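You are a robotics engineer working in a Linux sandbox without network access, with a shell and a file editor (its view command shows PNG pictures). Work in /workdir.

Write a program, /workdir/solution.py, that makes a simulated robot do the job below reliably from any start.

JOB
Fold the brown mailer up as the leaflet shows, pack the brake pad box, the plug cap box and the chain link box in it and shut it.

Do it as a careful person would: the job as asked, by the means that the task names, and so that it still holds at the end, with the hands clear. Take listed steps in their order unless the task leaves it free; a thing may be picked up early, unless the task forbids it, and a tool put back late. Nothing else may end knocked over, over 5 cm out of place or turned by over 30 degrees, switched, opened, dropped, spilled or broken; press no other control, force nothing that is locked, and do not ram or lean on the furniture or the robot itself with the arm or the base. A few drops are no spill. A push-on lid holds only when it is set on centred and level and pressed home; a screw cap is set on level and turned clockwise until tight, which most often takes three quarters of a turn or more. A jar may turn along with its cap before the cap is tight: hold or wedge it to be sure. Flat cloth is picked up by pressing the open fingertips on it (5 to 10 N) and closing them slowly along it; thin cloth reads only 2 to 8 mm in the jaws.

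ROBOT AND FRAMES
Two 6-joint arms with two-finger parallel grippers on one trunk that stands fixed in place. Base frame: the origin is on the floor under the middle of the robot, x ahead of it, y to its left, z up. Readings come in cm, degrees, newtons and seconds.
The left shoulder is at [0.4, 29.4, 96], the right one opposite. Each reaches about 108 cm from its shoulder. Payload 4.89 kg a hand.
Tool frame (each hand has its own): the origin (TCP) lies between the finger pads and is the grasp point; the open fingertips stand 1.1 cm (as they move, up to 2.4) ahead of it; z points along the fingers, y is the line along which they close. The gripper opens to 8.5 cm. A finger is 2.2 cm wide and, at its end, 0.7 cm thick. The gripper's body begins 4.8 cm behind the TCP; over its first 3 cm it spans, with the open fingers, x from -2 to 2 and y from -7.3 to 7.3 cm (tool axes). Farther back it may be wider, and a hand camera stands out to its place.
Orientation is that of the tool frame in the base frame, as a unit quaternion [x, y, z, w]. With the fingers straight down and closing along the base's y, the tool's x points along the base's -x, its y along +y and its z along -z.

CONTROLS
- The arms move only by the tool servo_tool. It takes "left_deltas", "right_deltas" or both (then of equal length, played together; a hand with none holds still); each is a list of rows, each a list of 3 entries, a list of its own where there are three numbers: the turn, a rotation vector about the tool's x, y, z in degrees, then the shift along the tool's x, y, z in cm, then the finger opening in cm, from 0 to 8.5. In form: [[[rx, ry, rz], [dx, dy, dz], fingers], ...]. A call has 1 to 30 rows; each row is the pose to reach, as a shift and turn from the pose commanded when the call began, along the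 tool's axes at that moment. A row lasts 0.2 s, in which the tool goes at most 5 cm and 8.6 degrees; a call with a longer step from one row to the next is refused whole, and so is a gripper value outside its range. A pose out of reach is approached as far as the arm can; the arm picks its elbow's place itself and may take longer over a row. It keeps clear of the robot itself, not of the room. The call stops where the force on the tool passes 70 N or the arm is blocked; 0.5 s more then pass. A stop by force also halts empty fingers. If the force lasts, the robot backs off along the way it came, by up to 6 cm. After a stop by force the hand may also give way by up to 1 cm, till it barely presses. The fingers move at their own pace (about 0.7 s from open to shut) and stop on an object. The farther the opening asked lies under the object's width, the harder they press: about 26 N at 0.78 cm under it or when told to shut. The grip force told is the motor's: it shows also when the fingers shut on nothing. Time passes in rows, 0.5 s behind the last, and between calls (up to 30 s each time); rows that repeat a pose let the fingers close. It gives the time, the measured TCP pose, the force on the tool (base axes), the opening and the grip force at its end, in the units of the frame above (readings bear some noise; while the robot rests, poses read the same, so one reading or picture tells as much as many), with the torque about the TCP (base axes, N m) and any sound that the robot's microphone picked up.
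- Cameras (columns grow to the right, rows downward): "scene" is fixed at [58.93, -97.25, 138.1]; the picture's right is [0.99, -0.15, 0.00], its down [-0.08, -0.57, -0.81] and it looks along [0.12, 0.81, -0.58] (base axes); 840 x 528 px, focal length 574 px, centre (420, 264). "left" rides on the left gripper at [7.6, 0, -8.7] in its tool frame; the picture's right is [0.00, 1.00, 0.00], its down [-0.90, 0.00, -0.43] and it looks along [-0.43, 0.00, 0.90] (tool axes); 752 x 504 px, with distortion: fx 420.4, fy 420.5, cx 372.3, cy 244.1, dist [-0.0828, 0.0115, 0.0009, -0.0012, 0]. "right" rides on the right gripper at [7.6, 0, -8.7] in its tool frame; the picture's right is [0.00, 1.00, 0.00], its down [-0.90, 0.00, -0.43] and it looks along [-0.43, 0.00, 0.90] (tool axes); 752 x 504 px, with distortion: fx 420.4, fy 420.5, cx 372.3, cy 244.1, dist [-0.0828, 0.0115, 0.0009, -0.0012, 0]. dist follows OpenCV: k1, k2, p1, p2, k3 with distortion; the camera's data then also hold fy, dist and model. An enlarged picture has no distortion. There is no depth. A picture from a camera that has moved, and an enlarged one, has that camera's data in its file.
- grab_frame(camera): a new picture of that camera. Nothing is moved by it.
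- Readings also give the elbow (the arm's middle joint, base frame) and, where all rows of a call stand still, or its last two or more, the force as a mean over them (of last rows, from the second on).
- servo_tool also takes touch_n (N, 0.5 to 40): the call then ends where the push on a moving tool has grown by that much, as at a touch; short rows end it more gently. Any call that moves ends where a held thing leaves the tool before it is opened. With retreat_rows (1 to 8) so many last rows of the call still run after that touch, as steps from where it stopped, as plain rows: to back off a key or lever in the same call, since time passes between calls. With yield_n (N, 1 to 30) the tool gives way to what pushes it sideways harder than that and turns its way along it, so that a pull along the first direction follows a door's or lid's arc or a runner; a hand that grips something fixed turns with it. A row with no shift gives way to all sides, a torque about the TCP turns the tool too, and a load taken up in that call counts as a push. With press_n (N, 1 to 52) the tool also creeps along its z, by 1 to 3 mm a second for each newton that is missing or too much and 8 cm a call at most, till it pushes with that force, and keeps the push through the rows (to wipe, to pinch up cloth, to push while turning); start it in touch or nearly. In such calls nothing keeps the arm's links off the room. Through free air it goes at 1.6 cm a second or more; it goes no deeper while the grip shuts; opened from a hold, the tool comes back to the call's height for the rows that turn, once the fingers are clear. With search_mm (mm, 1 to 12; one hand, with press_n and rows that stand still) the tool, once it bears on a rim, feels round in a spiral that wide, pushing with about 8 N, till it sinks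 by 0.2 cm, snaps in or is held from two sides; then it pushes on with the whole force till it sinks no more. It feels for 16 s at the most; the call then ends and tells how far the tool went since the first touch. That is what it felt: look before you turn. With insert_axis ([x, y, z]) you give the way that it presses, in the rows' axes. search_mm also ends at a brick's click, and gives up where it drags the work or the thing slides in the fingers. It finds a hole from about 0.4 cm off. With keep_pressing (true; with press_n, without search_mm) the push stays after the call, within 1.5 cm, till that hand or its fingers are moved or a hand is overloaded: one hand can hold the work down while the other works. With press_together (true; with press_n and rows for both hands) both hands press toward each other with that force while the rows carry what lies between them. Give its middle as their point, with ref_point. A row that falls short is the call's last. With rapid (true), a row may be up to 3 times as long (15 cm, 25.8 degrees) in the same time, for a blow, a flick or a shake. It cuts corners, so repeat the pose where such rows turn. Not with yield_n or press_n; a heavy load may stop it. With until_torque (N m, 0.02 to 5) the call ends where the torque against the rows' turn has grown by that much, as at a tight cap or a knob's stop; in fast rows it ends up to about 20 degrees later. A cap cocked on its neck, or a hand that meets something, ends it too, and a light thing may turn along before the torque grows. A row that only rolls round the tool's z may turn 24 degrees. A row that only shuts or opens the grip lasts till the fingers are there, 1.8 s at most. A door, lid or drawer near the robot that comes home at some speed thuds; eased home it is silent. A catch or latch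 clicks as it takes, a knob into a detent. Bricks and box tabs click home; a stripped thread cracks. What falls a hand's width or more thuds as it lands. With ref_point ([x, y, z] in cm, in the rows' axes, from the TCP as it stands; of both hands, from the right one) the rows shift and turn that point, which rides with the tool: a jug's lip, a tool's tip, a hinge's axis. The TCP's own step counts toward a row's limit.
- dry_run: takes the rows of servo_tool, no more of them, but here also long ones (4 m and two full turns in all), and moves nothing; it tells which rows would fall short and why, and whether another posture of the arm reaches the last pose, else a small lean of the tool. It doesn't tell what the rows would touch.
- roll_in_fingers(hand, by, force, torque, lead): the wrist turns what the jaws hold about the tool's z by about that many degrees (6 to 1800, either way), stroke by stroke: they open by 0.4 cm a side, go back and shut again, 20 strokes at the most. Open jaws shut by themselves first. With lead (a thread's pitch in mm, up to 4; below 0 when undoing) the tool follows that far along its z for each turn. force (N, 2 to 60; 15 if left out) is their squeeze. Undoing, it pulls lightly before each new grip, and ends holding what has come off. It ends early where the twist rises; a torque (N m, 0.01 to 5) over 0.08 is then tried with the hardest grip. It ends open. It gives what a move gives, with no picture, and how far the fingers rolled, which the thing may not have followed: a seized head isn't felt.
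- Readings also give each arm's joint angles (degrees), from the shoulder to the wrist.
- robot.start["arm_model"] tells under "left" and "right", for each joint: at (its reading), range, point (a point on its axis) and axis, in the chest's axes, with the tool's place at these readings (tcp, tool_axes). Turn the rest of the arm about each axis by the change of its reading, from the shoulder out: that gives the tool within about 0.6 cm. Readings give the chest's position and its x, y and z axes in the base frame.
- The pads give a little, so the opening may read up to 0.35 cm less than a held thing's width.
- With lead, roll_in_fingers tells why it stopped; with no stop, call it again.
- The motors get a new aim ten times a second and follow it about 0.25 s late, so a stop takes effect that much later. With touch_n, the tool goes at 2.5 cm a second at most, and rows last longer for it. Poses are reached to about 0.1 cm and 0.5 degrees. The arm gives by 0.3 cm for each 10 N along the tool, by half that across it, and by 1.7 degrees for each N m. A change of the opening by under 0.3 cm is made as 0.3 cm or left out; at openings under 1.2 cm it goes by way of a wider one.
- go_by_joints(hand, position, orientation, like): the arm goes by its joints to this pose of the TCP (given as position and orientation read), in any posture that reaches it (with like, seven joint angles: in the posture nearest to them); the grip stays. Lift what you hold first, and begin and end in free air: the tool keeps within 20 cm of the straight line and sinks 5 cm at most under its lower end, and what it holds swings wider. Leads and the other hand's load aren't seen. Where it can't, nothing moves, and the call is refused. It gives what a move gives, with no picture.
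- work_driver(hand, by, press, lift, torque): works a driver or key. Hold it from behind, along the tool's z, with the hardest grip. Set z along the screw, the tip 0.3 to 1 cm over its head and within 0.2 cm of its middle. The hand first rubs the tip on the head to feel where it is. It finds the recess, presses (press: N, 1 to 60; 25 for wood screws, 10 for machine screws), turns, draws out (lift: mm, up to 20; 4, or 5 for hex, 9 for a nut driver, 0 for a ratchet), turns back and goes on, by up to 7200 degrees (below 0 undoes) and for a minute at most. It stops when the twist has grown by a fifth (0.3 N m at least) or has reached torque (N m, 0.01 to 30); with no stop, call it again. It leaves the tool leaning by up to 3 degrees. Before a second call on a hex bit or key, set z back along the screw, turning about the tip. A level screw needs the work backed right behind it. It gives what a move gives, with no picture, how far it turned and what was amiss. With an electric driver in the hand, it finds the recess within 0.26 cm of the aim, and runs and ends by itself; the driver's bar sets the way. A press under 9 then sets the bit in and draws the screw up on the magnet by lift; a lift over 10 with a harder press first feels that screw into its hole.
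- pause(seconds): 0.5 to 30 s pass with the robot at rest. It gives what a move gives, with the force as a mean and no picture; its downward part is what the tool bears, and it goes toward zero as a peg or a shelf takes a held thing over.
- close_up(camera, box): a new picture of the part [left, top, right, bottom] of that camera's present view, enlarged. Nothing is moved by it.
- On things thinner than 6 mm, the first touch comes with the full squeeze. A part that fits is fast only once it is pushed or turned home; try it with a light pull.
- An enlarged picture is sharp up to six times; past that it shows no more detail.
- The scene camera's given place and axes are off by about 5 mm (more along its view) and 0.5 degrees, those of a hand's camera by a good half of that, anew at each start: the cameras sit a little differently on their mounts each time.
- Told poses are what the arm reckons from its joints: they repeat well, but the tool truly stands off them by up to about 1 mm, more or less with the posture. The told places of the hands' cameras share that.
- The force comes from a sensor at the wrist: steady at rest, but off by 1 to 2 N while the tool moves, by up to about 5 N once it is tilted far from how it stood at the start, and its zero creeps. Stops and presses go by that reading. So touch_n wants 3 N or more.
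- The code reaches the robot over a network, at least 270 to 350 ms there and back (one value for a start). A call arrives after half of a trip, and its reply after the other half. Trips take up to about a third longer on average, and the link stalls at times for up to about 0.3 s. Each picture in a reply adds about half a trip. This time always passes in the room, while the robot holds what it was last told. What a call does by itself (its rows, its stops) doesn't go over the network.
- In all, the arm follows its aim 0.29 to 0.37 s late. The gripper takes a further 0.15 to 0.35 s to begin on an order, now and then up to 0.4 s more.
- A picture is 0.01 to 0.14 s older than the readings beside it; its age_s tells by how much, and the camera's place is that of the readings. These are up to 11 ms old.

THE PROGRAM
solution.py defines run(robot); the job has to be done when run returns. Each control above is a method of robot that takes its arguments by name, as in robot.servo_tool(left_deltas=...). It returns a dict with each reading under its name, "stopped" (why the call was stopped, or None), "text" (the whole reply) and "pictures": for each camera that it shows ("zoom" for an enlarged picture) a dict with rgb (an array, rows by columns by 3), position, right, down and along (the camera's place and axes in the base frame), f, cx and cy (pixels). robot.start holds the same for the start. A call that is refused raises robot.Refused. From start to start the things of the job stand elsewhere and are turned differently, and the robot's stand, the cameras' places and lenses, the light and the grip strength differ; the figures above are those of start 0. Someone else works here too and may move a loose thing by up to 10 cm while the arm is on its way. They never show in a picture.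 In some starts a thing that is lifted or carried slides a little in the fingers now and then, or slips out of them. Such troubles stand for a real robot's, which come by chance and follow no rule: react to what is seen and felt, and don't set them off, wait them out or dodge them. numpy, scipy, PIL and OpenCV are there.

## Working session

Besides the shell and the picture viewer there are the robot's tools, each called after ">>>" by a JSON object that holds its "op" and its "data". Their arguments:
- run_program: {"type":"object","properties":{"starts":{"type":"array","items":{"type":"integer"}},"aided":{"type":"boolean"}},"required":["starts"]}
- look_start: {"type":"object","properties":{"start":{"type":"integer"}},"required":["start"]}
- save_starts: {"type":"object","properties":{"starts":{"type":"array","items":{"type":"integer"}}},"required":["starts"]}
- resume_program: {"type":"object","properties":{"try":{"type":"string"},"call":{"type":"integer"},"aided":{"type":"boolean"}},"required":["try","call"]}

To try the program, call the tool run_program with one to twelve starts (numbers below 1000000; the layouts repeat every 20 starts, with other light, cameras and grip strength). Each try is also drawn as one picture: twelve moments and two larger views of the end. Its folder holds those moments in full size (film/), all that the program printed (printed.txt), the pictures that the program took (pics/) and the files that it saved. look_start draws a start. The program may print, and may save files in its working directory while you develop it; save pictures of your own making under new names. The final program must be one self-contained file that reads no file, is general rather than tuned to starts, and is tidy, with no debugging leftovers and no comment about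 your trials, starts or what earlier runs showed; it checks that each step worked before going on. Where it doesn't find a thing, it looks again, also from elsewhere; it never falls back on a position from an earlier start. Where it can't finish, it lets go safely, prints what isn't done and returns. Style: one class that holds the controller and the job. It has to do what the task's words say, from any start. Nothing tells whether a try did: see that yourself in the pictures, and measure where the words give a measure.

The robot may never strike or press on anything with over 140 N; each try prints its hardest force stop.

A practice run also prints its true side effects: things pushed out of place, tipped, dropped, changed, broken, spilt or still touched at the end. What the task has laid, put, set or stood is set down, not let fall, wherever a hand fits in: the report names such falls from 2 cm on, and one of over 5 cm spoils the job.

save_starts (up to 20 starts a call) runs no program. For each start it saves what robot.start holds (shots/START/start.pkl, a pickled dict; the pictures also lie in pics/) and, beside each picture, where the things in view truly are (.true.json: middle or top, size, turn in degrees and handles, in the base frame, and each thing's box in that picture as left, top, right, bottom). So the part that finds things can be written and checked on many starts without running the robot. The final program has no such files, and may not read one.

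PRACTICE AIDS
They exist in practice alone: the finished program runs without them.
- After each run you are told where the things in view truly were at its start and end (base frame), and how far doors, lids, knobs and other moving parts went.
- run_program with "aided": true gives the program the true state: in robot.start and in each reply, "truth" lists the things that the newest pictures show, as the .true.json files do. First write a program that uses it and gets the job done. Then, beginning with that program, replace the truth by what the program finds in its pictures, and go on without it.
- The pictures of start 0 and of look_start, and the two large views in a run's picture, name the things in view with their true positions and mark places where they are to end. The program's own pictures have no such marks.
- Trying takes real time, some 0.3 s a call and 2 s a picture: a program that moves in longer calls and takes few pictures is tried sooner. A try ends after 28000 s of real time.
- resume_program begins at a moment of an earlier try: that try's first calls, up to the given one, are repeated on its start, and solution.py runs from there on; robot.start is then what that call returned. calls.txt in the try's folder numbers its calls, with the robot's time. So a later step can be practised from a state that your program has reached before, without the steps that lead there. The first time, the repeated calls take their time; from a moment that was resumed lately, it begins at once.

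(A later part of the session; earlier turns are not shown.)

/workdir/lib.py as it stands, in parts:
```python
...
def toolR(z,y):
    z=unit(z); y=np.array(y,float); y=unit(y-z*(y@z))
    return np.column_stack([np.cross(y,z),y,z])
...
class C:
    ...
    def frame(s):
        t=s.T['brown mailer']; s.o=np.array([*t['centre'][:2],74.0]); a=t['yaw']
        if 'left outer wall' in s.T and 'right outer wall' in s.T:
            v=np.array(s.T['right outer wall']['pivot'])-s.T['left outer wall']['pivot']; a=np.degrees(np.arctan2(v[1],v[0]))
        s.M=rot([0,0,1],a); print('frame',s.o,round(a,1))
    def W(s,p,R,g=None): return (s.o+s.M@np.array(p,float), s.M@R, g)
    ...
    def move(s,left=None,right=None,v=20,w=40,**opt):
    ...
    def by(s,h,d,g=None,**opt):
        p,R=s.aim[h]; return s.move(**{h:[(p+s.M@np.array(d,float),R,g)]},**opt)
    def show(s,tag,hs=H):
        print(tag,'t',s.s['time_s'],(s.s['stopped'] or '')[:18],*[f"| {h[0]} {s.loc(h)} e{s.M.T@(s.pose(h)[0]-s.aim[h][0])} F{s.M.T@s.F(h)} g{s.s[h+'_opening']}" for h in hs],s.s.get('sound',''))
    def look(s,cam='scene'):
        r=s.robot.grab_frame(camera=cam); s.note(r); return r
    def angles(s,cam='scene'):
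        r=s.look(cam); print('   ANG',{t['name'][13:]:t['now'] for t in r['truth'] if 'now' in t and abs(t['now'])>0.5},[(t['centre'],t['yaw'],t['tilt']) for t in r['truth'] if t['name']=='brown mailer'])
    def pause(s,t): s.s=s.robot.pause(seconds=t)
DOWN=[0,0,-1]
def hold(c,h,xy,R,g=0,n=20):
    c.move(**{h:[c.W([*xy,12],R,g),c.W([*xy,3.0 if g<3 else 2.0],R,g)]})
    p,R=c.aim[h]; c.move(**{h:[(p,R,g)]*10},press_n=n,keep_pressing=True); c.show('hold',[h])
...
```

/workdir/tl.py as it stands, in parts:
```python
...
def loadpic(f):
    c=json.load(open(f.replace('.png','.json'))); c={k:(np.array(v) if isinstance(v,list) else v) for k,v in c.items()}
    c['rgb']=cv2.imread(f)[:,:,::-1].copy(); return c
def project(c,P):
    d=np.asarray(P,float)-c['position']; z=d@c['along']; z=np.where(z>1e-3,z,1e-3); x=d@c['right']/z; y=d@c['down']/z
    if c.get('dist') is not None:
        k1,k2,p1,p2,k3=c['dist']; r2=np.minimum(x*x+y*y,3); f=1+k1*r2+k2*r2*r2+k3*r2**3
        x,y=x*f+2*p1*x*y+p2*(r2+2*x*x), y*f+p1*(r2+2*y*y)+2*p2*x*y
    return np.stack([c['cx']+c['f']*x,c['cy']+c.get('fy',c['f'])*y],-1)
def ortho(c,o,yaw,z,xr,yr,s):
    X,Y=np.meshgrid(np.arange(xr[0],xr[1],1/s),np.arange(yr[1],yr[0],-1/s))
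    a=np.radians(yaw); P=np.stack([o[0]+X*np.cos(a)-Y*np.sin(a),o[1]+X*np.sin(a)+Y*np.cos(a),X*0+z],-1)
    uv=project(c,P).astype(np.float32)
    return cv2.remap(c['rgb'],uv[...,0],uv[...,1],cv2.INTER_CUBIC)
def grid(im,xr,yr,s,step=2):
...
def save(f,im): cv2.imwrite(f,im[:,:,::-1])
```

>>> {"op": "run_program", "data": {"starts": [9], "aided": true}}

```text
start 9: the program ran to its end; ended at 83 s after 46 calls; force stops 0; side effects: parts mailer is still touched; picture: runs/009_start9/film.png
truly, at the start (base frame, cm): brown mailer middle [72.3, -11.1, 74.1], turned -89.0 degrees; brake pad box middle [83.0, 23.7, 74.8], turned 144.0 degrees; brown mailer inside top [72.7, -11.1, 74.3], turned -89.0 degrees; plug cap box middle [98.9, -36.7, 74.8], turned 36.0 degrees; chain link box middle [69.7, -45.1, 74.8], turned 106.0 degrees; brown mailer left inner wall middle [72.2, 8.7, 74.1], turned to 0.0 degrees (shut 90.0, open 0.0); brown mailer left wall top middle [72.2, 5.1, 74.1], turned to 0.0 degrees (shut 90.0, open 0.0); brown mailer left front ear middle [63.5, 0.4, 74.1], turned to -0.0 degrees (shut 90.0, open 0.0); brown mailer left outer wall middle [72.2, 1.5, 74.1], turned to -0.0 degrees (shut 90.0, open 0.0); brown mailer left back ear middle [81.0, 0.5, 74.1], turned to 0.0 degrees (shut 90.0, open 0.0); brown mailer front wall middle [63.5, -11.1, 74.1], turned to -0.0 degrees (shut 90.0, open 0.0); brown mailer right inner wall middle [72.5, -30.8, 74.1], turned to 0.0 degrees (shut 90.0, open 0.0); brown mailer right wall top middle [72.5, -27.2, 74.1], turned to 0.0 degrees (shut 90.0, open 0.0); brown mailer left lid wing middle [89.9, -0.3, 74.1], turned to 0.0 degrees (shut 90.0, open 0.0); brown mailer back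 wall middle [81.3, -11.0, 74.1], turned to -0.0 degrees (shut 90.0, open 0.0); brown mailer right front ear middle [63.7, -22.6, 74.1], turned to -0.0 degrees (shut 90.0, open 0.0)
truly, at the end (base frame, cm): brown mailer middle [66.7, -11.3, 74.1], turned -89.0 degrees; brake pad box middle [83.0, 23.7, 74.8], turned 144.0 degrees; brown mailer inside top [67.1, -11.3, 74.3], turned -89.0 degrees; plug cap box middle [98.9, -36.7, 74.8], turned 36.0 degrees; chain link box middle [69.7, -45.1, 74.8], turned 106.0 degrees; brown mailer front wall middle [58.8, -11.5, 76.5], turned to 45.8 degrees (shut 90.0, open 0.0); brown mailer back wall middle [75.6, -11.0, 74.2], turned to 0.0 degrees (shut 90.0, open 0.0); brown mailer right front ear middle [59.2, -23.0, 76.4], turned to -0.0 degrees (shut 90.0, open 0.0); brown mailer left outer wall middle [66.4, 1.3, 74.2], turned to 0.0 degrees (shut 90.0, open 0.0); brown mailer left back ear middle [75.2, 0.5, 74.2], turned to 0.0 degrees (shut 90.0, open 0.0); brown mailer left wall top middle [66.3, 4.9, 74.2], turned to -0.0 degrees (shut 90.0, open 0.0); brown mailer left front ear middle [58.6, 0.0, 76.4], turned to 0.0 degrees (shut 90.0, open 0.0); brown mailer lid middle [84.3, -10.8, 74.2], turned to -0.0 degrees (shut 90.0, open 0.0); brown mailer right outer wall middle [67.0, -23.9, 74.1], turned to 0.0 degrees (shut 90.0, open 0.0); brown mailer left inner wall middle [66.2, 8.4, 74.2], turned to -0.0 degrees (shut 90.0, open 0.0); brown mailer left lid wing middle [84.1, -0.2, 74.2], turned to 0.0 degrees (shut 90.0, open 0.0)
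truly, parts that move: brown mailer left inner wall turns from 90 (shut) to 0 (open) degrees: 0 at the start, 0 to 0 on the way, -0 at the end; brown mailer left wall top turns from 90 (shut) to 0 (open) degrees: 0 at the start, 0 to 0 on the way, -0 at the end; brown mailer left front ear turns from 90 (shut) to 0 (open) degrees: -0 at the start, -0 to -0 on the way, 0 at the end; brown mailer left outer wall turns from 90 (shut) to 0 (open) degrees: -0 at the start, -0 to -0 on the way, 0 at the end; brown mailer left back ear turns from 90 (shut) to 0 (open) degrees: 0 at the start, 0 to 0 on the way, 0 at the end; brown mailer front wall turns from 90 (shut) to 0 (open) degrees: -0 at the start, -0 to 86.6 on the way, 45.8 at the end; brown mailer right inner wall turns from 90 (shut) to 0 (open) degrees: 0 at the start, 0 to 0 on the way, 0 at the end; brown mailer right wall top turns from 90 (shut) to 0 (open) degrees: 0 at the start, 0 to 0 on the way, 0 at the end
frame [ 72.3 -11.1  74. ] -89.0
hold t 6.2  | l [-4.01  3.03  1.41] e[0. 0. 0.] F[ 1.08 -1.02  6.3 ] g8.55 
drag t 8.4  | l [-4.11 -2.83  1.27] e[0. 0. 0.] F[0.55 2.99 7.7 ] g8.64 
   ANG {} [([66.6, -11.2, 74.1], -89.0, 0)]
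frame [ 66.6 -11.2  74. ] -88.8
under t 15.7  | r [  4.89 -16.7   -1.21] e[-0.11 -0.    0.09] F[ 1.39 -0.43 -1.  ] g0.0 
under t 16.9  | r [  4.96 -14.77  -1.21] e[-0.04 -0.07  0.09] F[ 1.2  -0.23 -1.6 ] g0.0 
under t 18.2  | r [  4.94 -12.93  -0.68] e[-0.06 -0.15  0.02] F[ 1.02 -3.62 -2.4 ] g0.0 
0 t 21.2  | r [  4.94 -13.39   0.84] e[-0.06 -0.04 -0.06] F[ 0.68 -0.71 -4.2 ] g0.0 
   ANG {'front wall': 10.5} [([66.6, -11.2, 74.1], -89.0, 0)]
10 t 24.8  | r [  4.94 -13.4    1.69] e[-0.06 -0.04 -0.05] F[ 0.68 -0.91 -5.  ] g0.0 
   ANG {'front wall': 16.6} [([66.7, -11.2, 74.2], -89.0, 0)]
20 t 28.3  | r [  4.97 -13.24   2.58] e[-0.03 -0.05 -0.01] F[ 2.07 -1.54 -4.8 ] g0.0 
   ANG {'front wall': 23.8} [([66.7, -11.2, 74.1], -89.0, 0)]
30 t 31.9  | r [  4.98 -12.84   3.43] e[-0.02  0.    0.03] F[ 2.76 -1.66 -4.9 ] g0.0 
   ANG {'front wall': 31.8} [([66.7, -11.2, 74.1], -88.0, 0)]
45 t 35.5  | r [  4.93 -12.02   4.54] e[-0.07 -0.    0.01] F[ 2.37 -1.55 -4.9 ] g0.0 
   ANG {'front wall': 44.1} [([66.7, -11.2, 74.1], -89.0, 0)]
60 t 39.0  | r [  4.94 -10.96   5.47] e[-0.06 -0.09  0.02] F[ 0.85 -2.52 -2.9 ] g0.0 
   ANG {'front wall': 56.5} [([66.7, -11.2, 74.1], -88.0, 0)]
90 t 42.6  | r [ 4.94 -7.98  6.53] e[-0.06 -0.03  0.03] F[ 0.23 -3.21 -3.1 ] g0.0 
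   ANG {'front wall': 86.6} [([66.7, -11.3, 74.1], -88.0, 0)]
80 t 46.2  | r [ 4.96 -9.06  6.36] e[-0.04 -0.08  0.07] F[ 0.85 -2.12 -1.  ] g0.0 
   ANG {'front wall': 75.8} [([66.7, -11.3, 74.1], -88.0, 0)]
70 t 49.8  | r [  4.95 -10.02   6.03] e[-0.05 -0.06  0.1 ] F[ 0.88 -0.72 -1.8 ] g0.0 
   ANG {'front wall': 66.1} [([66.7, -11.3, 74.1], -88.0, 0)]
60 t 53.3  | r [  4.97 -10.91   5.51] e[-0.03 -0.04  0.06] F[ 0.89 -0.32 -1.  ] g0.0 
   ANG {'front wall': 57.1} [([66.7, -11.3, 74.1], -88.0, 0)]
45 t 56.9  | r [  4.94 -12.06   4.59] e[-0.06 -0.05  0.06] F[ 1.3   0.07 -0.1 ] g0.0 
   ANG {'front wall': 45.9} [([66.7, -11.3, 74.1], -88.0, 0)]
30 t 60.5  | r [  4.96 -12.82   3.47] e[-0.04  0.02  0.07] F[ 0.81  0.58 -0.8 ] g0.0 
   ANG {'front wall': 45.9} [([66.7, -11.3, 74.1], -88.0, 0)]
   ANG {'front wall': 45.8} [([66.7, -11.3, 74.1], -89.0, 0)]
```

```bash
cd /workdir; tail -4 runs/009_start9/calls.txt; cat lib.py > solution.py; cat >> solution.py <<'EOF'
def run(robot):
    c=C(robot); c.look('right'); c.frame(); W=c.W
    R0=toolR(DOWN,[-1,0,0]); g=0; X=5
    c.by('left',[0,0,4])
    hold(c,'left',[-8,4.5],R0,g=0,n=25)
    R=toolR([0,0.7,-0.7],[0,1,0])
    def tip(y,z): return W(np.array([X,y,z])-R[:,2]*2.4,R,0)
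    def arc(a,r=5.3):
        a=np.radians(a); return tip(-5.65-r*np.cos(a)-0.6*np.sin(a),0.15+r*np.sin(a)-0.6*np.cos(a))
    def meas(a): c.pause(0.5); c.show(a,['right']); c.angles('right')
    prev=35
    for a,b in ((110,55),(130,70),(150,85),(170,100)):
        c.move(right=[arc(k) for k in np.linspace(prev,a,10)[1:]]); meas(a)
        c.move(right=[arc(k) for k in np.linspace(a,b,10)[1:]]); c.angles('right'); prev=b
    c.pause(30); c.angles('right')
    c.pause(30); c.angles('right')
EOF
```

```text
43 60.5 s pause
44 60.9 s grab_frame
45 82.0 s pause
46 82.3 s grab_frame
```

>>> {"op": "resume_program", "data": {"try": "009_start9", "call": 46, "aided": true}}

```text
start 9: the program ran to its end; ended at 186 s after 28 calls; force stops 0; side effects: parts mailer is still touched; picture: runs/010_start9/film.png
truly, at the start (base frame, cm): brown mailer middle [72.3, -11.1, 74.1], turned -89.0 degrees; brake pad box middle [83.0, 23.7, 74.8], turned 144.0 degrees; brown mailer inside top [72.7, -11.1, 74.3], turned -89.0 degrees; plug cap box middle [98.9, -36.7, 74.8], turned 36.0 degrees; chain link box middle [69.7, -45.1, 74.8], turned 106.0 degrees; brown mailer left inner wall middle [72.2, 8.7, 74.1], turned to 0.0 degrees (shut 90.0, open 0.0); brown mailer left wall top middle [72.2, 5.1, 74.1], turned to 0.0 degrees (shut 90.0, open 0.0); brown mailer left front ear middle [63.5, 0.4, 74.1], turned to -0.0 degrees (shut 90.0, open 0.0); brown mailer left outer wall middle [72.2, 1.5, 74.1], turned to -0.0 degrees (shut 90.0, open 0.0); brown mailer left back ear middle [81.0, 0.5, 74.1], turned to 0.0 degrees (shut 90.0, open 0.0); brown mailer front wall middle [63.5, -11.1, 74.1], turned to -0.0 degrees (shut 90.0, open 0.0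); brown mailer right inner wall middle [72.5, -30.8, 74.1], turned to 0.0 degrees (shut 90.0, open 0.0); brown mailer right wall top middle [72.5, -27.2, 74.1], turned to 0.0 degrees (shut 90.0, open 0.0); brown mailer left lid wing middle [89.9, -0.3, 74.1], turned to 0.0 degrees (shut 90.0, open 0.0); brown mailer back wall middle [81.3, -11.0, 74.1], turned to -0.0 degrees (shut 90.0, open 0.0); brown mailer right front ear middle [63.7, -22.6, 74.1], turned to -0.0 degrees (shut 90.0, open 0.0)
truly, at the end (base frame, cm): brown mailer middle [68.4, -11.5, 74.1], turned -88.0 degrees; brake pad box middle [83.0, 23.7, 74.8], turned 144.0 degrees; brown mailer inside top [68.8, -11.4, 74.3], turned -88.0 degrees; plug cap box middle [98.9, -36.7, 74.8], turned 36.0 degrees; chain link box middle [69.7, -45.1, 74.8], turned 106.0 degrees; brown mailer left outer wall middle [67.9, 1.1, 74.2], turned to 0.2 degrees (shut 90.0, open 0.0); brown mailer front wall middle [62.3, -11.7, 77.3], turned to 82.0 degrees (shut 90.0, open 0.0); brown mailer left back ear middle [76.7, 0.4, 74.2], turned to 0.8 degrees (shut 90.0, open 0.0); brown mailer right front ear middle [62.4, -23.2, 77.2], turned to -9.5 degrees (shut 90.0, open 0.0); brown mailer left wall top middle [67.7, 4.7, 74.2], turned to -0.0 degrees (shut 90.0, open 0.0); brown mailer left front ear middle [61.4, -0.3, 77.2], turned to -9.5 degrees (shut 90.0, open 0.0); brown mailer back wall middle [77.3, -11.1, 74.2], turned to 0.0 degrees (shut 90.0, open 0.0); brown mailer left inner wall middle [67.6, 8.2, 74.2], turned to -0.2 degrees (shut 90.0, open 0.0); brown mailer right outer wall middle [68.9, -24.0, 74.2], turned to -0.0 degrees (shut 90.0, open 0.0); brown mailer left lid wing middle [85.6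, -0.1, 74.2], turned to 0.1 degrees (shut 90.0, open 0.0); brown mailer right wall top middle [69.0, -27.6, 74.2], turned to 0.9 degrees (shut 90.0, open 0.0)
truly, parts that move: brown mailer left inner wall turns from 90 (shut) to 0 (open) degrees: 0 at the start, -0.3 to 0 on the way, -0.2 at the end; brown mailer left wall top turns from 90 (shut) to 0 (open) degrees: 0 at the start, 0 to 0 on the way, -0 at the end; brown mailer left front ear turns from 90 (shut) to 0 (open) degrees: -0 at the start, -25.7 to -0 on the way, -9.5 at the end; brown mailer left outer wall turns from 90 (shut) to 0 (open) degrees: -0 at the start, -0 to 0.5 on the way, 0.2 at the end; brown mailer left back ear turns from 90 (shut) to 0 (open) degrees: 0 at the start, 0 to 0.9 on the way, 0.8 at the end; brown mailer front wall turns from 90 (shut) to 0 (open) degrees: -0 at the start, -0 to 146 on the way, 82 at the end; brown mailer right inner wall turns from 90 (shut) to 0 (open) degrees: 0 at the start, 0 to 0 on the way, 0 at the end; brown mailer right wall top turns from 90 (shut) to 0 (open) degrees: 0 at the start, 0 to 1.1 on the way, 0.9 at the end
frame [ 66.7 -11.3  74. ] -88.5
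hold t 90.4  | l [-8.1   4.38  2.69] e[0. 0. 0.] F[-3.62 -4.4  25.1 ] g0.0 
110 t 94.7  | r [ 5.03 -6.25  7.15] e[ 0.03 -0.15  0.12] F[ 0.22 -2.91  1.2 ] g0.0 
   ANG {'front wall': 88.6, 'left back ear': 0.9, 'right wall top': 1.1} [([68.3, -11.4, 74.1], -88.0, 0)]
   ANG {'left back ear': 0.9, 'front wall': 49.3} [([68.3, -11.4, 74.1], -88.0, 0)]
130 t 102.9  | r [ 5.03 -4.52  6.41] e[ 0.03 -0.12  0.12] F[ 1.73 -2.65  1.6 ] g0.0 
   ANG {'front wall': 107.1, 'left back ear': 0.9, 'right wall top': 1.1} [([68.3, -11.4, 74.1], -88.0, 0)]
   ANG {'left back ear': 0.9, 'front wall': 58.6} [([68.3, -11.4, 74.1], -88.0, 0)]
150 t 111.1  | r [ 5.05 -3.09  5.15] e[ 0.05 -0.03  0.13] F[-0.35 -1.89  2.5 ] g0.0 
   ANG {'front wall': 128.8, 'left back ear': 0.9, 'right wall top': 1.0} [([68.3, -11.4, 74.1], -88.0, 0)]
   ANG {'front wall': 70.7, 'left back ear': 0.9, 'right wall top': 1.0} [([68.4, -11.4, 74.1], -88.0, 0)]
170 t 119.3  | r [ 5.01 -2.36  4.14] e[ 0.01 -0.13  0.78] F[ 1.4  -3.64 15.2 ] g0.0 
   ANG {'front wall': 146.0, 'right front ear': -25.7, 'left back ear': 0.9, 'left front ear': -25.7, 'right wall top': 1.0} [([68.4, -11.4, 74.1], -88.0, 0)]
   ANG {'front wall': 82.0, 'left back ear': 0.9, 'right front ear': -9.5, 'left front ear': -9.5, 'right wall top': 1.0} [([68.4, -11.4, 74.1], -88.0, 0)]
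   ANG {'front wall': 82.0, 'left back ear': 0.8, 'right front ear': -9.5, 'left front ear': -9.5, 'right wall top': 1.0} [([68.4, -11.4, 74.1], -88.0, 0)]
   ANG {'front wall': 82.0, 'left back ear': 0.8, 'right front ear': -9.5, 'left front ear': -9.5, 'right wall top': 0.9} [([68.4, -11.5, 74.1], -88.0, 0)]
```

```bash
cd /workdir; tail -2 runs/010_start9/calls.txt; cat lib.py > solution.py; cat >> solution.py <<'EOF'
def run(robot):
    c=C(robot); c.look('right'); c.frame(); W=c.W
    R0=toolR(DOWN,[-1,0,0]); g=0; X=4
    R=toolR([0,0.3,-0.9],[-1,0,0])
    def tip(y,z,X=X): return W(np.array([X,y,z])-R[:,2]*2.4,R,0)
    def arc(a,r=5.3,off=1.2):
        a=np.radians(a); return tip(-5.65-r*np.cos(a)-off*np.sin(a),0.15+r*np.sin(a)-0.45*np.cos(a))
    def meas(a): c.pause(0.5); c.show(a,['right']); c.angles('right')
    c.by('right',[0,-3,3]); c.move(right=[arc(70)])
    prev=70
    for a,b,t in ((150,75,0.5),(150,75,30),(150,75,0.5),(160,75,0.5),(172,75,0.5)):
        c.move(right=[arc(k) for k in np.linspace(prev,a,10)[1:]]); c.pause(t); meas(a)
        c.move(right=[arc(k) for k in np.linspace(a,b,10)[1:]]); c.angles('right'); prev=b
    c.by('right',[0,-3,12]);c.by('left',[0,0,18])
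    c.move(left=[([62,8,100],toolR(DOWN,[1,0,0]),0)],right=[([62,-22,96],toolR([0,1,0.47],[1,0,0]),8.5)])
    print(c.s['text'])
    for g in (0,4,8.5):
        c.move(left=[(*c.aim['left'],g)]*5); c.look('right')
    c.move(left=[([62,8,100],toolR(DOWN,[0,1,0]),0)]); c.look('right')
EOF
```

```text
73 185.6 s pause
74 185.9 s grab_frame
```

>>> {"op": "resume_program", "data": {"try": "010_start9", "call": 74, "aided": true}}

```text
start 9: the program ran to its end; ended at 294 s after 44 calls; force stops 0; side effects: none; picture: runs/011_start9/film.png
truly, at the start (base frame, cm): brown mailer middle [72.3, -11.1, 74.1], turned -89.0 degrees; brake pad box middle [83.0, 23.7, 74.8], turned 144.0 degrees; brown mailer inside top [72.7, -11.1, 74.3], turned -89.0 degrees; plug cap box middle [98.9, -36.7, 74.8], turned 36.0 degrees; chain link box middle [69.7, -45.1, 74.8], turned 106.0 degrees; brown mailer left inner wall middle [72.2, 8.7, 74.1], turned to 0.0 degrees (shut 90.0, open 0.0); brown mailer left wall top middle [72.2, 5.1, 74.1], turned to 0.0 degrees (shut 90.0, open 0.0); brown mailer left front ear middle [63.5, 0.4, 74.1], turned to -0.0 degrees (shut 90.0, open 0.0); brown mailer left outer wall middle [72.2, 1.5, 74.1], turned to -0.0 degrees (shut 90.0, open 0.0); brown mailer left back ear middle [81.0, 0.5, 74.1], turned to 0.0 degrees (shut 90.0, open 0.0); brown mailer front wall middle [63.5, -11.1, 74.1], turned to -0.0 degrees (shut 90.0, open 0.0); brown mailer right inner wall middle [72.5, -30.8, 74.1], turned to 0.0 degrees (shut 90.0, open 0.0); brown mailer right wall top middle [72.5, -27.2, 74.1], turned to 0.0 degrees (shut 90.0, open 0.0); brown mailer left lid wing middle [89.9, -0.3, 74.1], turned to 0.0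 degrees (shut 90.0, open 0.0); brown mailer back wall middle [81.3, -11.0, 74.1], turned to -0.0 degrees (shut 90.0, open 0.0); brown mailer right front ear middle [63.7, -22.6, 74.1], turned to -0.0 degrees (shut 90.0, open 0.0)
truly, at the end (base frame, cm): brown mailer middle [69.0, -11.6, 74.2], turned -84.0 degrees; brake pad box middle [83.0, 23.7, 74.8], turned 144.0 degrees; brown mailer inside top [69.4, -11.5, 74.3], turned -84.0 degrees; plug cap box middle [98.9, -36.7, 74.8], turned 36.0 degrees; chain link box middle [69.7, -45.1, 74.8], turned 106.0 degrees; brown mailer right front ear middle [63.1, -23.2, 77.4], turned to -39.0 degrees (shut 90.0, open 0.0); brown mailer front wall middle [63.6, -12.1, 77.4], turned to 94.0 degrees (shut 90.0, open 0.0); brown mailer left front ear middle [60.9, -1.4, 77.4], turned to -39.0 degrees (shut 90.0, open 0.0); brown mailer right outer wall middle [70.3, -24.1, 74.2], turned to 0.6 degrees (shut 90.0, open 0.0); brown mailer right wall top middle [70.6, -27.7, 74.2], turned to 0.3 degrees (shut 90.0, open 0.0); brown mailer left inner wall middle [66.9, 8.0, 74.2], turned to -0.2 degrees (shut 90.0, open 0.0); brown mailer right inner wall middle [71.0, -31.2, 74.3], turned to 0.5 degrees (shut 90.0, open 0.0); brown mailer left wall top middle [67.3, 4.5, 74.2], turned to -0.0 degrees (shut 90.0, open 0.0); brown mailer left outer wall middle [67.7, 1.0, 74.2], turned to 0.1 degrees (shut 90.0, open 0.0); brown mailer right back ear middle [78.9, -22.1, 74.2], turned to 0.6 degrees (shut 90.0, open 0.0); brown mailer back wall middle [77.8, -10.7, 74.2], turned to 0.1 degrees (shut 90.0, open 0.0)
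truly, parts that move: brown mailer left inner wall turns from 90 (shut) to 0 (open) degrees: 0 at the start, -0.3 to 0 on the way, -0.2 at the end; brown mailer left wall top turns from 90 (shut) to 0 (open) degrees: 0 at the start, 0 to 0 on the way, -0 at the end; brown mailer left front ear turns from 90 (shut) to 0 (open) degrees: -0 at the start, -73.4 to -0 on the way, -39 at the end; brown mailer left outer wall turns from 90 (shut) to 0 (open) degrees: -0 at the start, -0 to 0.5 on the way, 0.1 at the end; brown mailer left back ear turns from 90 (shut) to 0 (open) degrees: 0 at the start, 0 to 0.9 on the way, 0.7 at the end; brown mailer front wall turns from 90 (shut) to 0 (open) degrees: -0 at the start, -0 to 159.7 on the way, 94 at the end; brown mailer right inner wall turns from 90 (shut) to 0 (open) degrees: 0 at the start, 0 to 0.5 on the way, 0.5 at the end; brown mailer right wall top turns from 90 (shut) to 0 (open) degrees: 0 at the start, 0 to 1.1 on the way, 0.3 at the end
0 t 236.3  | r [ 4.05 -2.48  5.6 ] e[ 0.05 -0.06  0.13] F[ 1.44 -3.77  4.1 ] g0.0 
   ANG {'front wall': 143.8, 'left back ear': 0.8, 'left front ear': -21.7, 'right front ear': -21.7, 'right wall top': 0.8} [([68.6, -11.5, 74.1], -87.0, 0)]
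   ANG {'front wall': 85.0, 'left back ear': 0.8, 'right front ear': -9.5, 'left front ear': -9.5, 'right wall top': 0.8} [([68.6, -11.5, 74.1], -87.0, 0)]
150 t 245.8  | r [ 3.99 -2.48  5.58] e[-0.01 -0.06  0.11] F[ 0.69 -4.83  3.1 ] g0.0 
   ANG {'front wall': 143.3, 'left back ear': 0.7, 'left front ear': -20.1, 'right front ear': -20.1, 'right wall top': 0.8} [([68.7, -11.5, 74.1], -86.0, 0)]
   ANG {'front wall': 85.0, 'left back ear': 0.7, 'right front ear': -9.5, 'left front ear': -9.5, 'right wall top': 0.8} [([68.7, -11.5, 74.1], -86.0, 0)]
160 t 255.4  | r [ 3.95 -1.89  5.01] e[-0.05 -0.05  0.35] F[-0.48 -4.28  8.7 ] g0.0 
   ANG {'front wall': 150.4, 'left front ear': -41.7, 'left back ear': 0.7, 'right front ear': -41.7, 'right outer wall': 0.8, 'right back ear': 0.6} [([68.8, -11.6, 74.1], -85.0, 0)]
   ANG {'front wall': 88.7, 'left back ear': 0.7, 'right front ear': -19.2, 'left front ear': -19.2, 'right outer wall': 0.8} [([68.8, -11.6, 74.1], -85.0, 0)]
172 t 265.0  | r [ 3.98 -1.39  4.11] e[-0.02 -0.06  0.5 ] F[ 0.12 -4.21 11.  ] g0.0 
   ANG {'front wall': 159.7, 'right front ear': -73.4, 'left front ear': -73.4, 'left back ear': 0.7, 'right outer wall': 0.8, 'right back ear': 0.6} [([69.0, -11.6, 74.1], -84.0, 0)]
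   ANG {'front wall': 94.1, 'left back ear': 0.7, 'right front ear': -39.0, 'left front ear': -39.0, 'right outer wall': 0.8} [([69.0, -11.6, 74.1], -84.0, 0)]
time_s: 280.5
left_position: [61.98, 7.95, 98.64]
left_orientation: [0.706, 0.708, -0.003, -0.004]
left_wrist_force: [0.0, -0.7, 0.2]
left_ft_torque: [0.12, 0.02, 0.02]
left_opening: 0.0
left_finger_force: 20.4
left_joint angles: [19.5, 23.6, 0.0, 84.2, 107.3, 89.9, -70.4]
left_elbow: [21.79, 35.72, 134.91]
right_position: [61.98, -22.12, 95.92]
right_orientation: [0.379, 0.376, 0.599, -0.597]
right_wrist_force: [-0.5, 0.0, -1.7]
right_ft_torque: [0.11, -0.07, -0.08]
right_opening: 8.52
right_finger_force: 0.0
right_joint angles: [-15.9, 57.7, 0.0, 78.6, -14.3, 29.6, -57.0]
right_elbow: [40.69, -51.1, 118.7]
left joints allow a turn about the tool's z of: [100.0, -240.0]
right joints allow a turn about the tool's z of: [230.0, -120.0]
chest position: [0.0, 0.01, 96.01]
chest axes: [[1.0, 0.0, 0.0], [0.0, 1.0, 0.0], [0.0, 0.0, 1.0]]
```

```bash
cd /workdir; head -7 runs/011_start9/printed.txt | cut -c1-200; python3 -c "
from tl import *
fs=sorted(glob.glob('runs/011_start9/pics/*right.png'))[-4:]
out=[]
for f,sg in ((fs[0],1),(fs[2],1),(fs[3],1)):
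    c=loadpic(f); s=22; xr=(-12,12); zr=(-4,22)
    X,Z=np.meshgrid(np.arange(xr[0],xr[1],1/s),np.arange(zr[1],zr[0],-1/s))
    P=np.stack([62+X,X*0+8,100+Z],-1); uv=project(c,P).astype(np.float32)
    im=cv2.remap(c['rgb'],uv[...,0],uv[...,1],cv2.INTER_CUBIC); im=(255*(im/255.)**0.55).astype(np.uint8)
    out.append(grid(im,xr,zr,s))
save('tmp/o.png',np.hstack(out))
"
```

```text
frame [ 68.4 -11.5  74. ] -87.6
150 t 197.1  | r [ 4.   -2.55  5.65] e[ 0.   -0.13  0.18] F[ 0.52 -4.33  4.  ] g0.0 
   ANG {'front wall': 144.0, 'left back ear': 0.8, 'left front ear': -21.6, 'right front ear': -21.6, 'right wall top': 0.8} [([68.5, -11.5, 74.1], -87.0, 0)]
   ANG {'front wall': 84.3, 'left back ear': 0.8, 'right front ear': -9.5, 'left front ear': -9.5, 'right wall top': 0.8} [([68.5, -11.5, 74.1], -87.0, 0)]
150 t 236.3  | r [ 4.05 -2.48  5.6 ] e[ 0.05 -0.06  0.13] F[ 1.44 -3.77  4.1 ] g0.0 
   ANG {'front wall': 143.8, 'left back ear': 0.8, 'left front ear': -21.7, 'right front ear': -21.7, 'right wall top': 0.8} [([68.6, -11.5, 74.1], -87.0, 0)]
   ANG {'front wall': 85.0, 'left back ear': 0.8, 'right front ear': -9.5, 'left front ear': -9.5, 'right wall top': 0.8} [([68.6, -11.5, 74.1], -87.0, 0)]
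```

View /workdir/tmp/o.png

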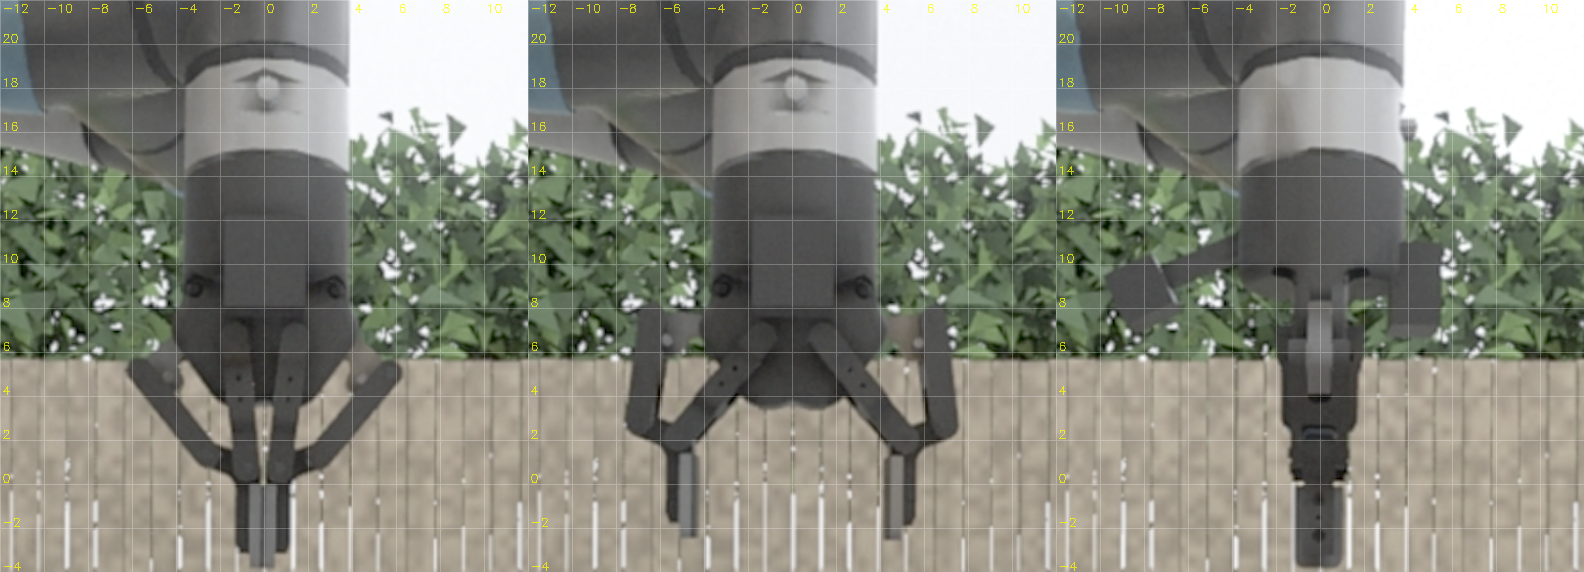

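```bash
cd /workdir; python3 -c "
from tl import *
out=[]
for i in range(20):
    d=pickle.load(open(f'shots/{i}/start.pkl','rb'))
    ims=[ortho(d['pictures'][k],[0,0],-90,74.0,(-90,90),(45,135),2.2) for k in ('scene','left','right')]
    im=ims[0].copy()
    im=grid(im,(-90,90),(45,135),2.2,step=20); cv2.putText(im,str(i),(20,35),0,0.7,(255,0,0),2)
    out.append(im)
save('tmp/o.png',np.vstack([np.hstack(out[r*4:r*4+4]) for r in range(5)]))
"
```

```text
(no output)
```

View /workdir/tmp/o.png

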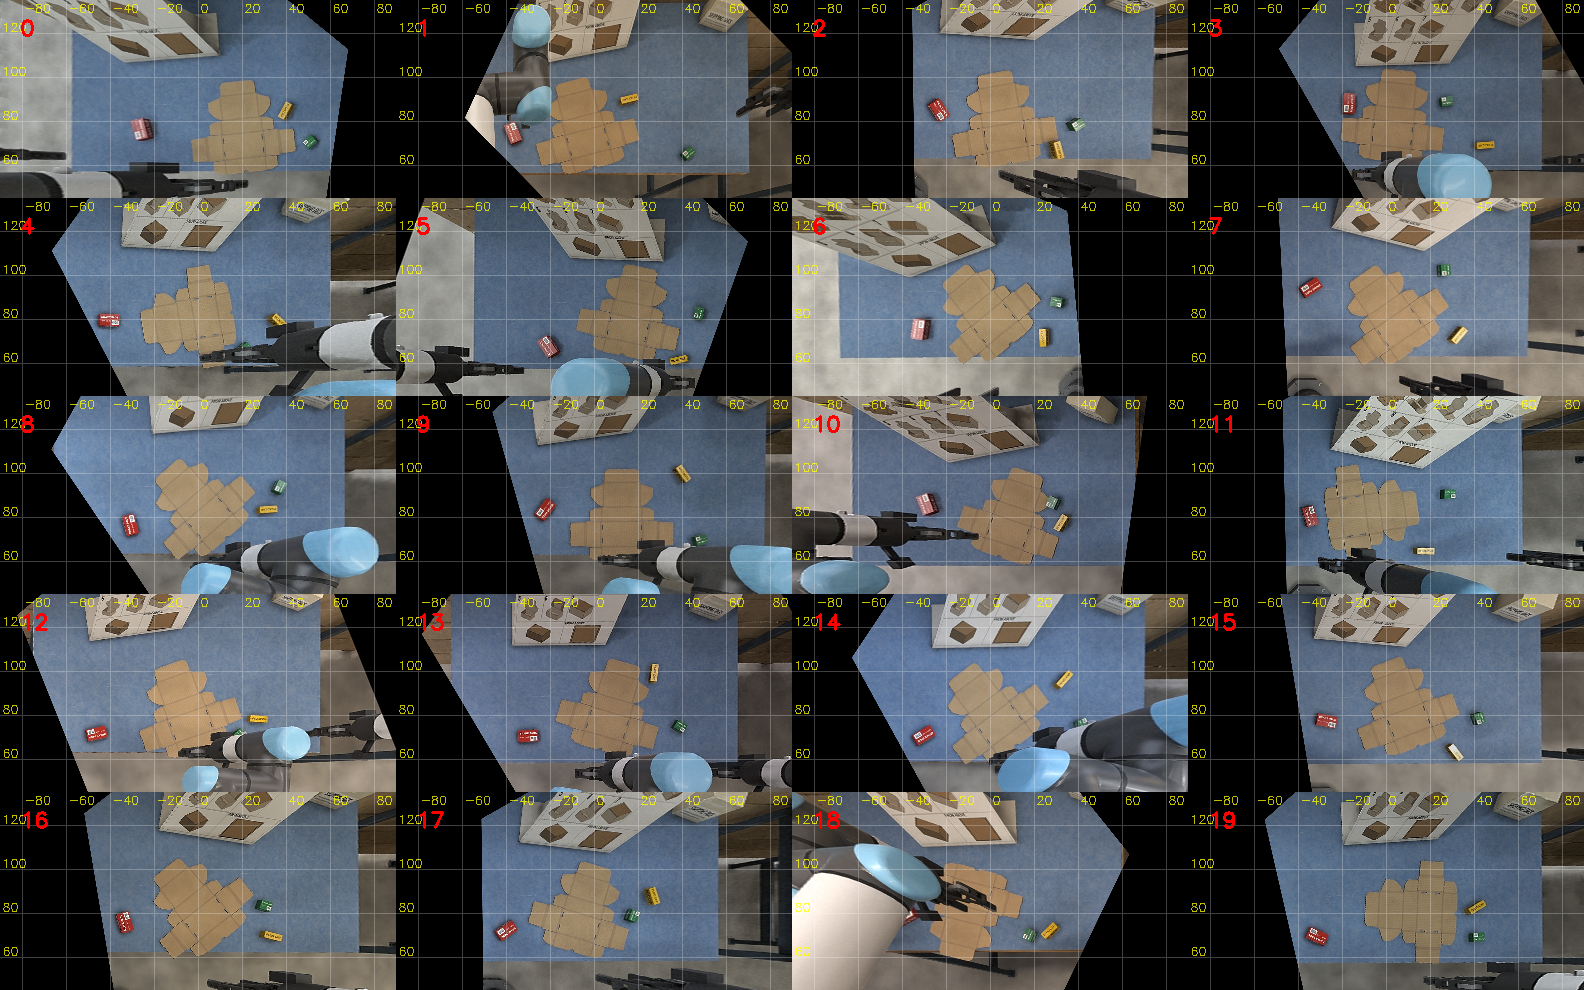

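```bash
cd /workdir; cat > core.py <<'EOF'
import cv2
import numpy as np
from scipy.spatial.transform import Rotation

HANDS = ("left", "right")
X, Y, Z = np.eye(3)


def unit(v):
    v = np.asarray(v, float)
    return v / np.linalg.norm(v)


def turn(axis, degrees):
    return Rotation.from_rotvec(unit(axis) * np.radians(degrees)).as_matrix()


def cos(degrees):
    return np.cos(np.radians(degrees))


def sin(degrees):
    return np.sin(np.radians(degrees))


def wrap(degrees, period=360.0):
    return (degrees + period / 2) % period - period / 2


def lean(towards, degrees):
    """Direction from the fingertips to the wrist, so many degrees off the vertical."""
    return unit(towards) * sin(degrees) + Z * cos(degrees)


def tool(back, camera):
    """Tool axes with the wrist along `back` and the hand camera on the side `camera`."""
    z = -unit(back)
    x = unit(np.asarray(camera, float) - z * np.dot(camera, z))
    return np.column_stack([x, np.cross(z, x), z])


def tip_ahead(opening):
    """How far the fingertips stand ahead of the TCP."""
    return np.sqrt(5.715 ** 2 - (opening / 2 - 0.54) ** 2) - 3.29


def tip_extent(R, direction, opening=0.0):
    """How far the fingers' ends stand out from the middle of the tips in that direction."""
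    x, y, z = R.T @ direction
    half = opening / 2
    return 1.1 * abs(x) + max((half + 0.65) * abs(y), (half + 1.25) * abs(y) - 0.7 * z)


class Packer:
    def __init__(self, robot):
        self.robot = robot
        self.state = robot.start
        self.aim = {h: self.pose(h) for h in HANDS}
        self.grip = {h: float(np.clip(round(self.state[h + "_opening"], 1), 0, 8.5)) for h in HANDS}
        self.table_z = 74.0
        self.edge = None
        self.origin = self.axes = None

    # ---- controller
    def pose(self, hand):
        return (np.array(self.state[hand + "_position"], float),
                Rotation.from_quat(self.state[hand + "_orientation"]).as_matrix())

    def force(self, hand):
        return np.array(self.state[hand + "_wrist_force"], float)

    def call(self, control, **arguments):
        self.state = getattr(self.robot, control)(**arguments)
        return self.state

    def move(self, paths, speed=20.0, spin=40.0, **options):
        """Play {hand: [(tcp, axes, opening), ...]}; tells whether it was stopped."""
        rows = {h: [] for h in paths}
        last = {h: (*self.aim[h], self.grip[h]) for h in paths}
        for i in range(max(map(len, paths.values()))):
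            legs, count = {}, 1
            for h, path in paths.items():
                p0, R0, g0 = last[h]
                p, R, g = path[min(i, len(path) - 1)]
                last[h] = (p, R, g0 if g is None else g)
                rotation = Rotation.from_matrix(R0.T @ R).as_rotvec()
                legs[h] = (p0, R0, p - p0, rotation, last[h][2])
                seconds = max(np.linalg.norm(p - p0) / speed, np.degrees(np.linalg.norm(rotation)) / spin)
                count = max(count, int(np.ceil(seconds / 0.2 - 1e-6)))
            for h, (p0, R0, shift, rotation, g) in legs.items():
                rows[h] += [(p0 + shift * k, R0 @ Rotation.from_rotvec(rotation * k).as_matrix(), g)
                            for k in np.arange(1, count + 1) / count]
        for first in range(0, len(rows[h]), 30):
            deltas = {}
            for h in rows:
                p0, R0 = self.aim[h]
                deltas[h + "_deltas"] = [
                    [Rotation.from_matrix(R0.T @ R).as_rotvec(degrees=True).tolist(),
                     (R0.T @ (p - p0)).tolist(), float(g)] for p, R, g in rows[h][first:first + 30]]
            stopped = self.call("servo_tool", **deltas, **options)["stopped"]
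            for h in rows:
                p, R, self.grip[h] = rows[h][first:first + 30][-1]
                self.aim[h] = self.pose(h) if stopped or "press_n" in options else (p, R)
            if stopped:
                return True
        return False

    def shift(self, hand, by, opening=None, **options):
        p, R = self.aim[hand]
        return self.move({hand: [(p + by, R, opening)]}, **options)

    def settle(self, hand):
        """In free air the measured pose is the commanded one."""
        self.aim[hand] = self.pose(hand)

    def rest_pose(self, hand):
        side = 1 if hand == "left" else -1
        return np.array([self.edge - 4, side * 42.0, self.table_z + 32]), tool(Z, -X), None

    def rest(self, *hands):
        paths = {}
        for h in hands:
            p, R = self.aim[h]
            high = np.array([p[0], p[1], max(p[2], self.table_z + 26)])
            paths[h] = [(high, R, None), self.rest_pose(h)]
        self.move(paths)

    def approach(self, hand, path, **options):
        """Go from above to the start of the path, and along it."""
        p, R, g = path[0]
        high = np.array([p[0], p[1], max(p[2], self.table_z + 26)])
        p0, R0 = self.aim[hand]
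        lift = np.array([p0[0], p0[1], max(p0[2], high[2])])
        return self.move({hand: [(lift, R0, None), (high, R, g)] + path}, **options)

    # ---- mailer frame
    def place(self, x, y, yaw):
        self.origin, self.yaw, self.axes = np.array([x, y, self.table_z]), yaw, turn(Z, yaw)

    def at(self, tip, R, opening=0.0):
        """The pose with the middle of the fingertips at `tip`, given in the mailer's frame."""
        return (self.origin + self.axes @ (np.asarray(tip, float) - R[:, 2] * tip_ahead(opening)),
                self.axes @ R, opening)

    def hold(self, hand, spot, R, opening=0.0, force=25.0, height=0.3):
        """Press the card down on the table at `spot` and keep pressing."""
        x, y, _ = R.T @ -Z
        lowest = R @ [1.1 * np.sign(round(x, 2)), 0, 0]
        tip = np.array([*spot, height]) - lowest
        self.approach(hand, [self.at(tip - R[:, 2] * 9, R, opening), self.at(tip - R[:, 2] * 0.6, R, opening)])
        self.press(hand, force)

    def press(self, hand, force, rows=8):
        p, R = self.aim[hand]
        self.move({hand: [(p, R, None)] * rows}, press_n=force, keep_pressing=True,
                  insert_axis=(R.T @ -Z).tolist())

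    def release(self, hand):
        self.shift(hand, Z * 2.5, speed=5)
        self.settle(hand)
        self.shift(hand, -self.aim[hand][1][:, 2] * 8)

    def drag(self, hand, x, y, yaw, force=8.0):
        """Slide the pressed mailer to that place."""
        self.press(hand, force, rows=4)
        p, R = self.aim[hand]
        local = self.axes.T @ (p - self.origin)
        goal = np.array([x, y, self.table_z])
        change = wrap(yaw - self.yaw)
        steps = int(max(abs(change) / 5, np.linalg.norm(goal - self.origin) / 1.5)) + 1
        path = []
        for k in np.arange(1, steps + 1) / steps:
            swing = turn(Z, change * k)
            path.append((self.origin + (goal - self.origin) * k + swing @ self.axes @ local, swing @ R, None))
        self.move({hand: path}, press_n=force)
        self.place(x, y, yaw)

    def fold_path(self, hinge, flat, rise, keys, step=6.0):
        """Fingertip poses that push a flap round its crease.

        keys: rows of (angle, radius, offset, back, camera), blended in between."""
        angles = [k[0] for k in keys]
        path = []
        for a in np.linspace(angles[0], angles[-1], int(abs(angles[-1] - angles[0]) / step) + 2):
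            radius, offset, back, camera = (
                np.array([np.interp(a, angles, v) for v in np.array([k[i] for k in keys], float).reshape(len(keys), -1).T])
                for i in (1, 2, 3, 4))
            R = tool(back, camera)
            along, normal = flat * cos(a) + rise * sin(a), rise * cos(a) - flat * sin(a)
            tip = hinge + offset + along * radius - normal * (0.15 + tip_extent(R, normal))
            path.append(self.at(tip, R))
        return path
EOF
cat > dev.py <<'EOF'

np.set_printoptions(precision=2, suppress=True, linewidth=200)
SHORT = {'front wall':'F','back wall':'B','lid':'Lid','tuck flap':'Tuck'}
for s_,n_ in (('left','l'),('right','r')):
    for a_,b_ in (('front ear','FE'),('back ear','BE'),('outer wall','O'),('wall top','T'),('inner wall','I'),('lid wing','W')):
        SHORT[s_+' '+a_]=n_+b_
class Dev(Packer):
    def truth(self, cams=('scene',)):
        T={}
        for cam in cams:
            r=self.robot.grab_frame(camera=cam)
            if cam=='scene': self.scene_=r['pictures']['scene']
            for t in r['truth']: T[t['name'].replace('brown mailer ','')]=t
        self.T=T; return T
    def true_pose(self,T):
        t=T['brown mailer']; a=t['yaw']
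        if 'left outer wall' in T and 'right outer wall' in T:
            v=np.array(T['right outer wall']['pivot'])-T['left outer wall']['pivot']; a=np.degrees(np.arctan2(v[1],v[0]))
        return t['centre'][0],t['centre'][1],a
    def cheat(self,cams=('scene',)):
        T=self.truth(cams); p=self.true_pose(T); self.report('cheat',T); self.place(*p)
    def report(self,tag,T):
        s=' '.join(f"{SHORT[n]}={t['now']:.0f}" for n,t in sorted(T.items()) if 'now' in t and abs(t['now'])>1.5)
        d=''
        if 'brown mailer' in T:
            p=self.true_pose(T); d=f"pose {np.array(p)} tilt {T['brown mailer']['tilt']}"
            if self.origin is not None: d+=f" off {(self.axes.T@(np.array([p[0],p[1],74])-self.origin))[:2]} {wrap(p[2]-self.yaw):.1f}"
        print(f'  [{tag}] #{self.n}',s,d)
    def ang(self,tag='',cams=('scene',)): self.report(tag,self.truth(cams))
    def show(self,tag,*hs):
        A=self.axes if self.axes is not None else np.eye(3)
        print(tag,f'#{self.n}',*[f"| {h[0]} tip{A.T@(self.pose(h)[0]+self.pose(h)[1][:,2]*tip_ahead(min(8.5,self.state[h+'_opening']))-self.origin)} e{A.T@(self.pose(h)[0]-self.aim[h][0])} F{(A.T@self.force(h)).round(1)} g{self.state[h+'_opening']}" for h in hs or HANDS])
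    def call(self,control,**a):
        r=super().call(control,**a)
        for l in r['text'].split('\n'):
            if ':' not in l or not any(l.startswith(k) for k in ('left','right','time_s','chest')):
                if 'as was asked' not in l and l.strip() and 'press_n' not in a: print('   >>',self.n,l[:170])
        return r
    def zoom(self,p,half=70):
        P=self.scene_ if hasattr(self,'scene_') else self.robot.grab_frame(camera='scene')['pictures']['scene']; self.scene_=P
        d=self.origin+self.axes@np.array(p,float)-P['position']; u=P['cx']+P['f']*(d@P['right'])/(d@P['along']); v=P['cy']+P['f']*(d@P['down'])/(d@P['along'])
        u=np.clip(u,half*1.6,840-half*1.6); v=np.clip(v,half,528-half)
        r=self.robot.close_up(camera='scene',box=[int(u-half*1.59),int(v-half),int(u+half*1.59),int(v+half)])
        self.report('zoom',{t['name'].replace('brown mailer ',''):t for t in r['truth']})
    @property
    def n(self): return self.robot.n
class Counted:
    def __init__(s,r,n=0): s.r=r; s.n=n; s.start=r.start; s.Refused=r.Refused
    def __getattr__(s,k):
        f=getattr(s.r,k)
        def g(**a):
            s.n+=1; return f(**a)
        return g
EOF
cat > mk.sh <<'EOF'
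#!/bin/bash
cat core.py dev.py - > solution.py; python3 -m py_compile solution.py
EOF
chmod +x mk.sh; python3 -c "
from tl import *
d=pickle.load(open('shots/9/start.pkl','rb'))
for k in ('left','right','scene'):
    im=ortho(d['pictures'][k],[0,0],-90,74.0,(-40,60),(55,70),10).astype(int); b=(im[...,2]-im[...,0])>10
    print(k,[round(70-(np.nonzero(b[:,u])[0].max()+.5)/10,2) for u in range(0,1000,100) if b[:,u].any()])
"
./mk.sh <<'EOF'
def run(robot):
    c=Dev(Counted(robot)); c.edge=62.2
    c.rest('left','right'); c.cheat()
    c.hold('left',[2,3],tool(Z,Y),8.5,force=8) if False else None
    c.hold('right',[2.5,2],tool(Z,-Y),8.5,force=8); c.show('hold')
    c.drag('right',c.edge+3,-13,0); c.show('drag'); c.cheat()
EOF
```

```text
left [np.float64(63.25), np.float64(63.25), np.float64(63.15), np.float64(63.25)]
right [np.float64(62.95), np.float64(62.95), np.float64(62.95)]
scene [np.float64(69.65), np.float64(63.05), np.float64(63.05), np.float64(66.65), np.float64(66.75)]
```

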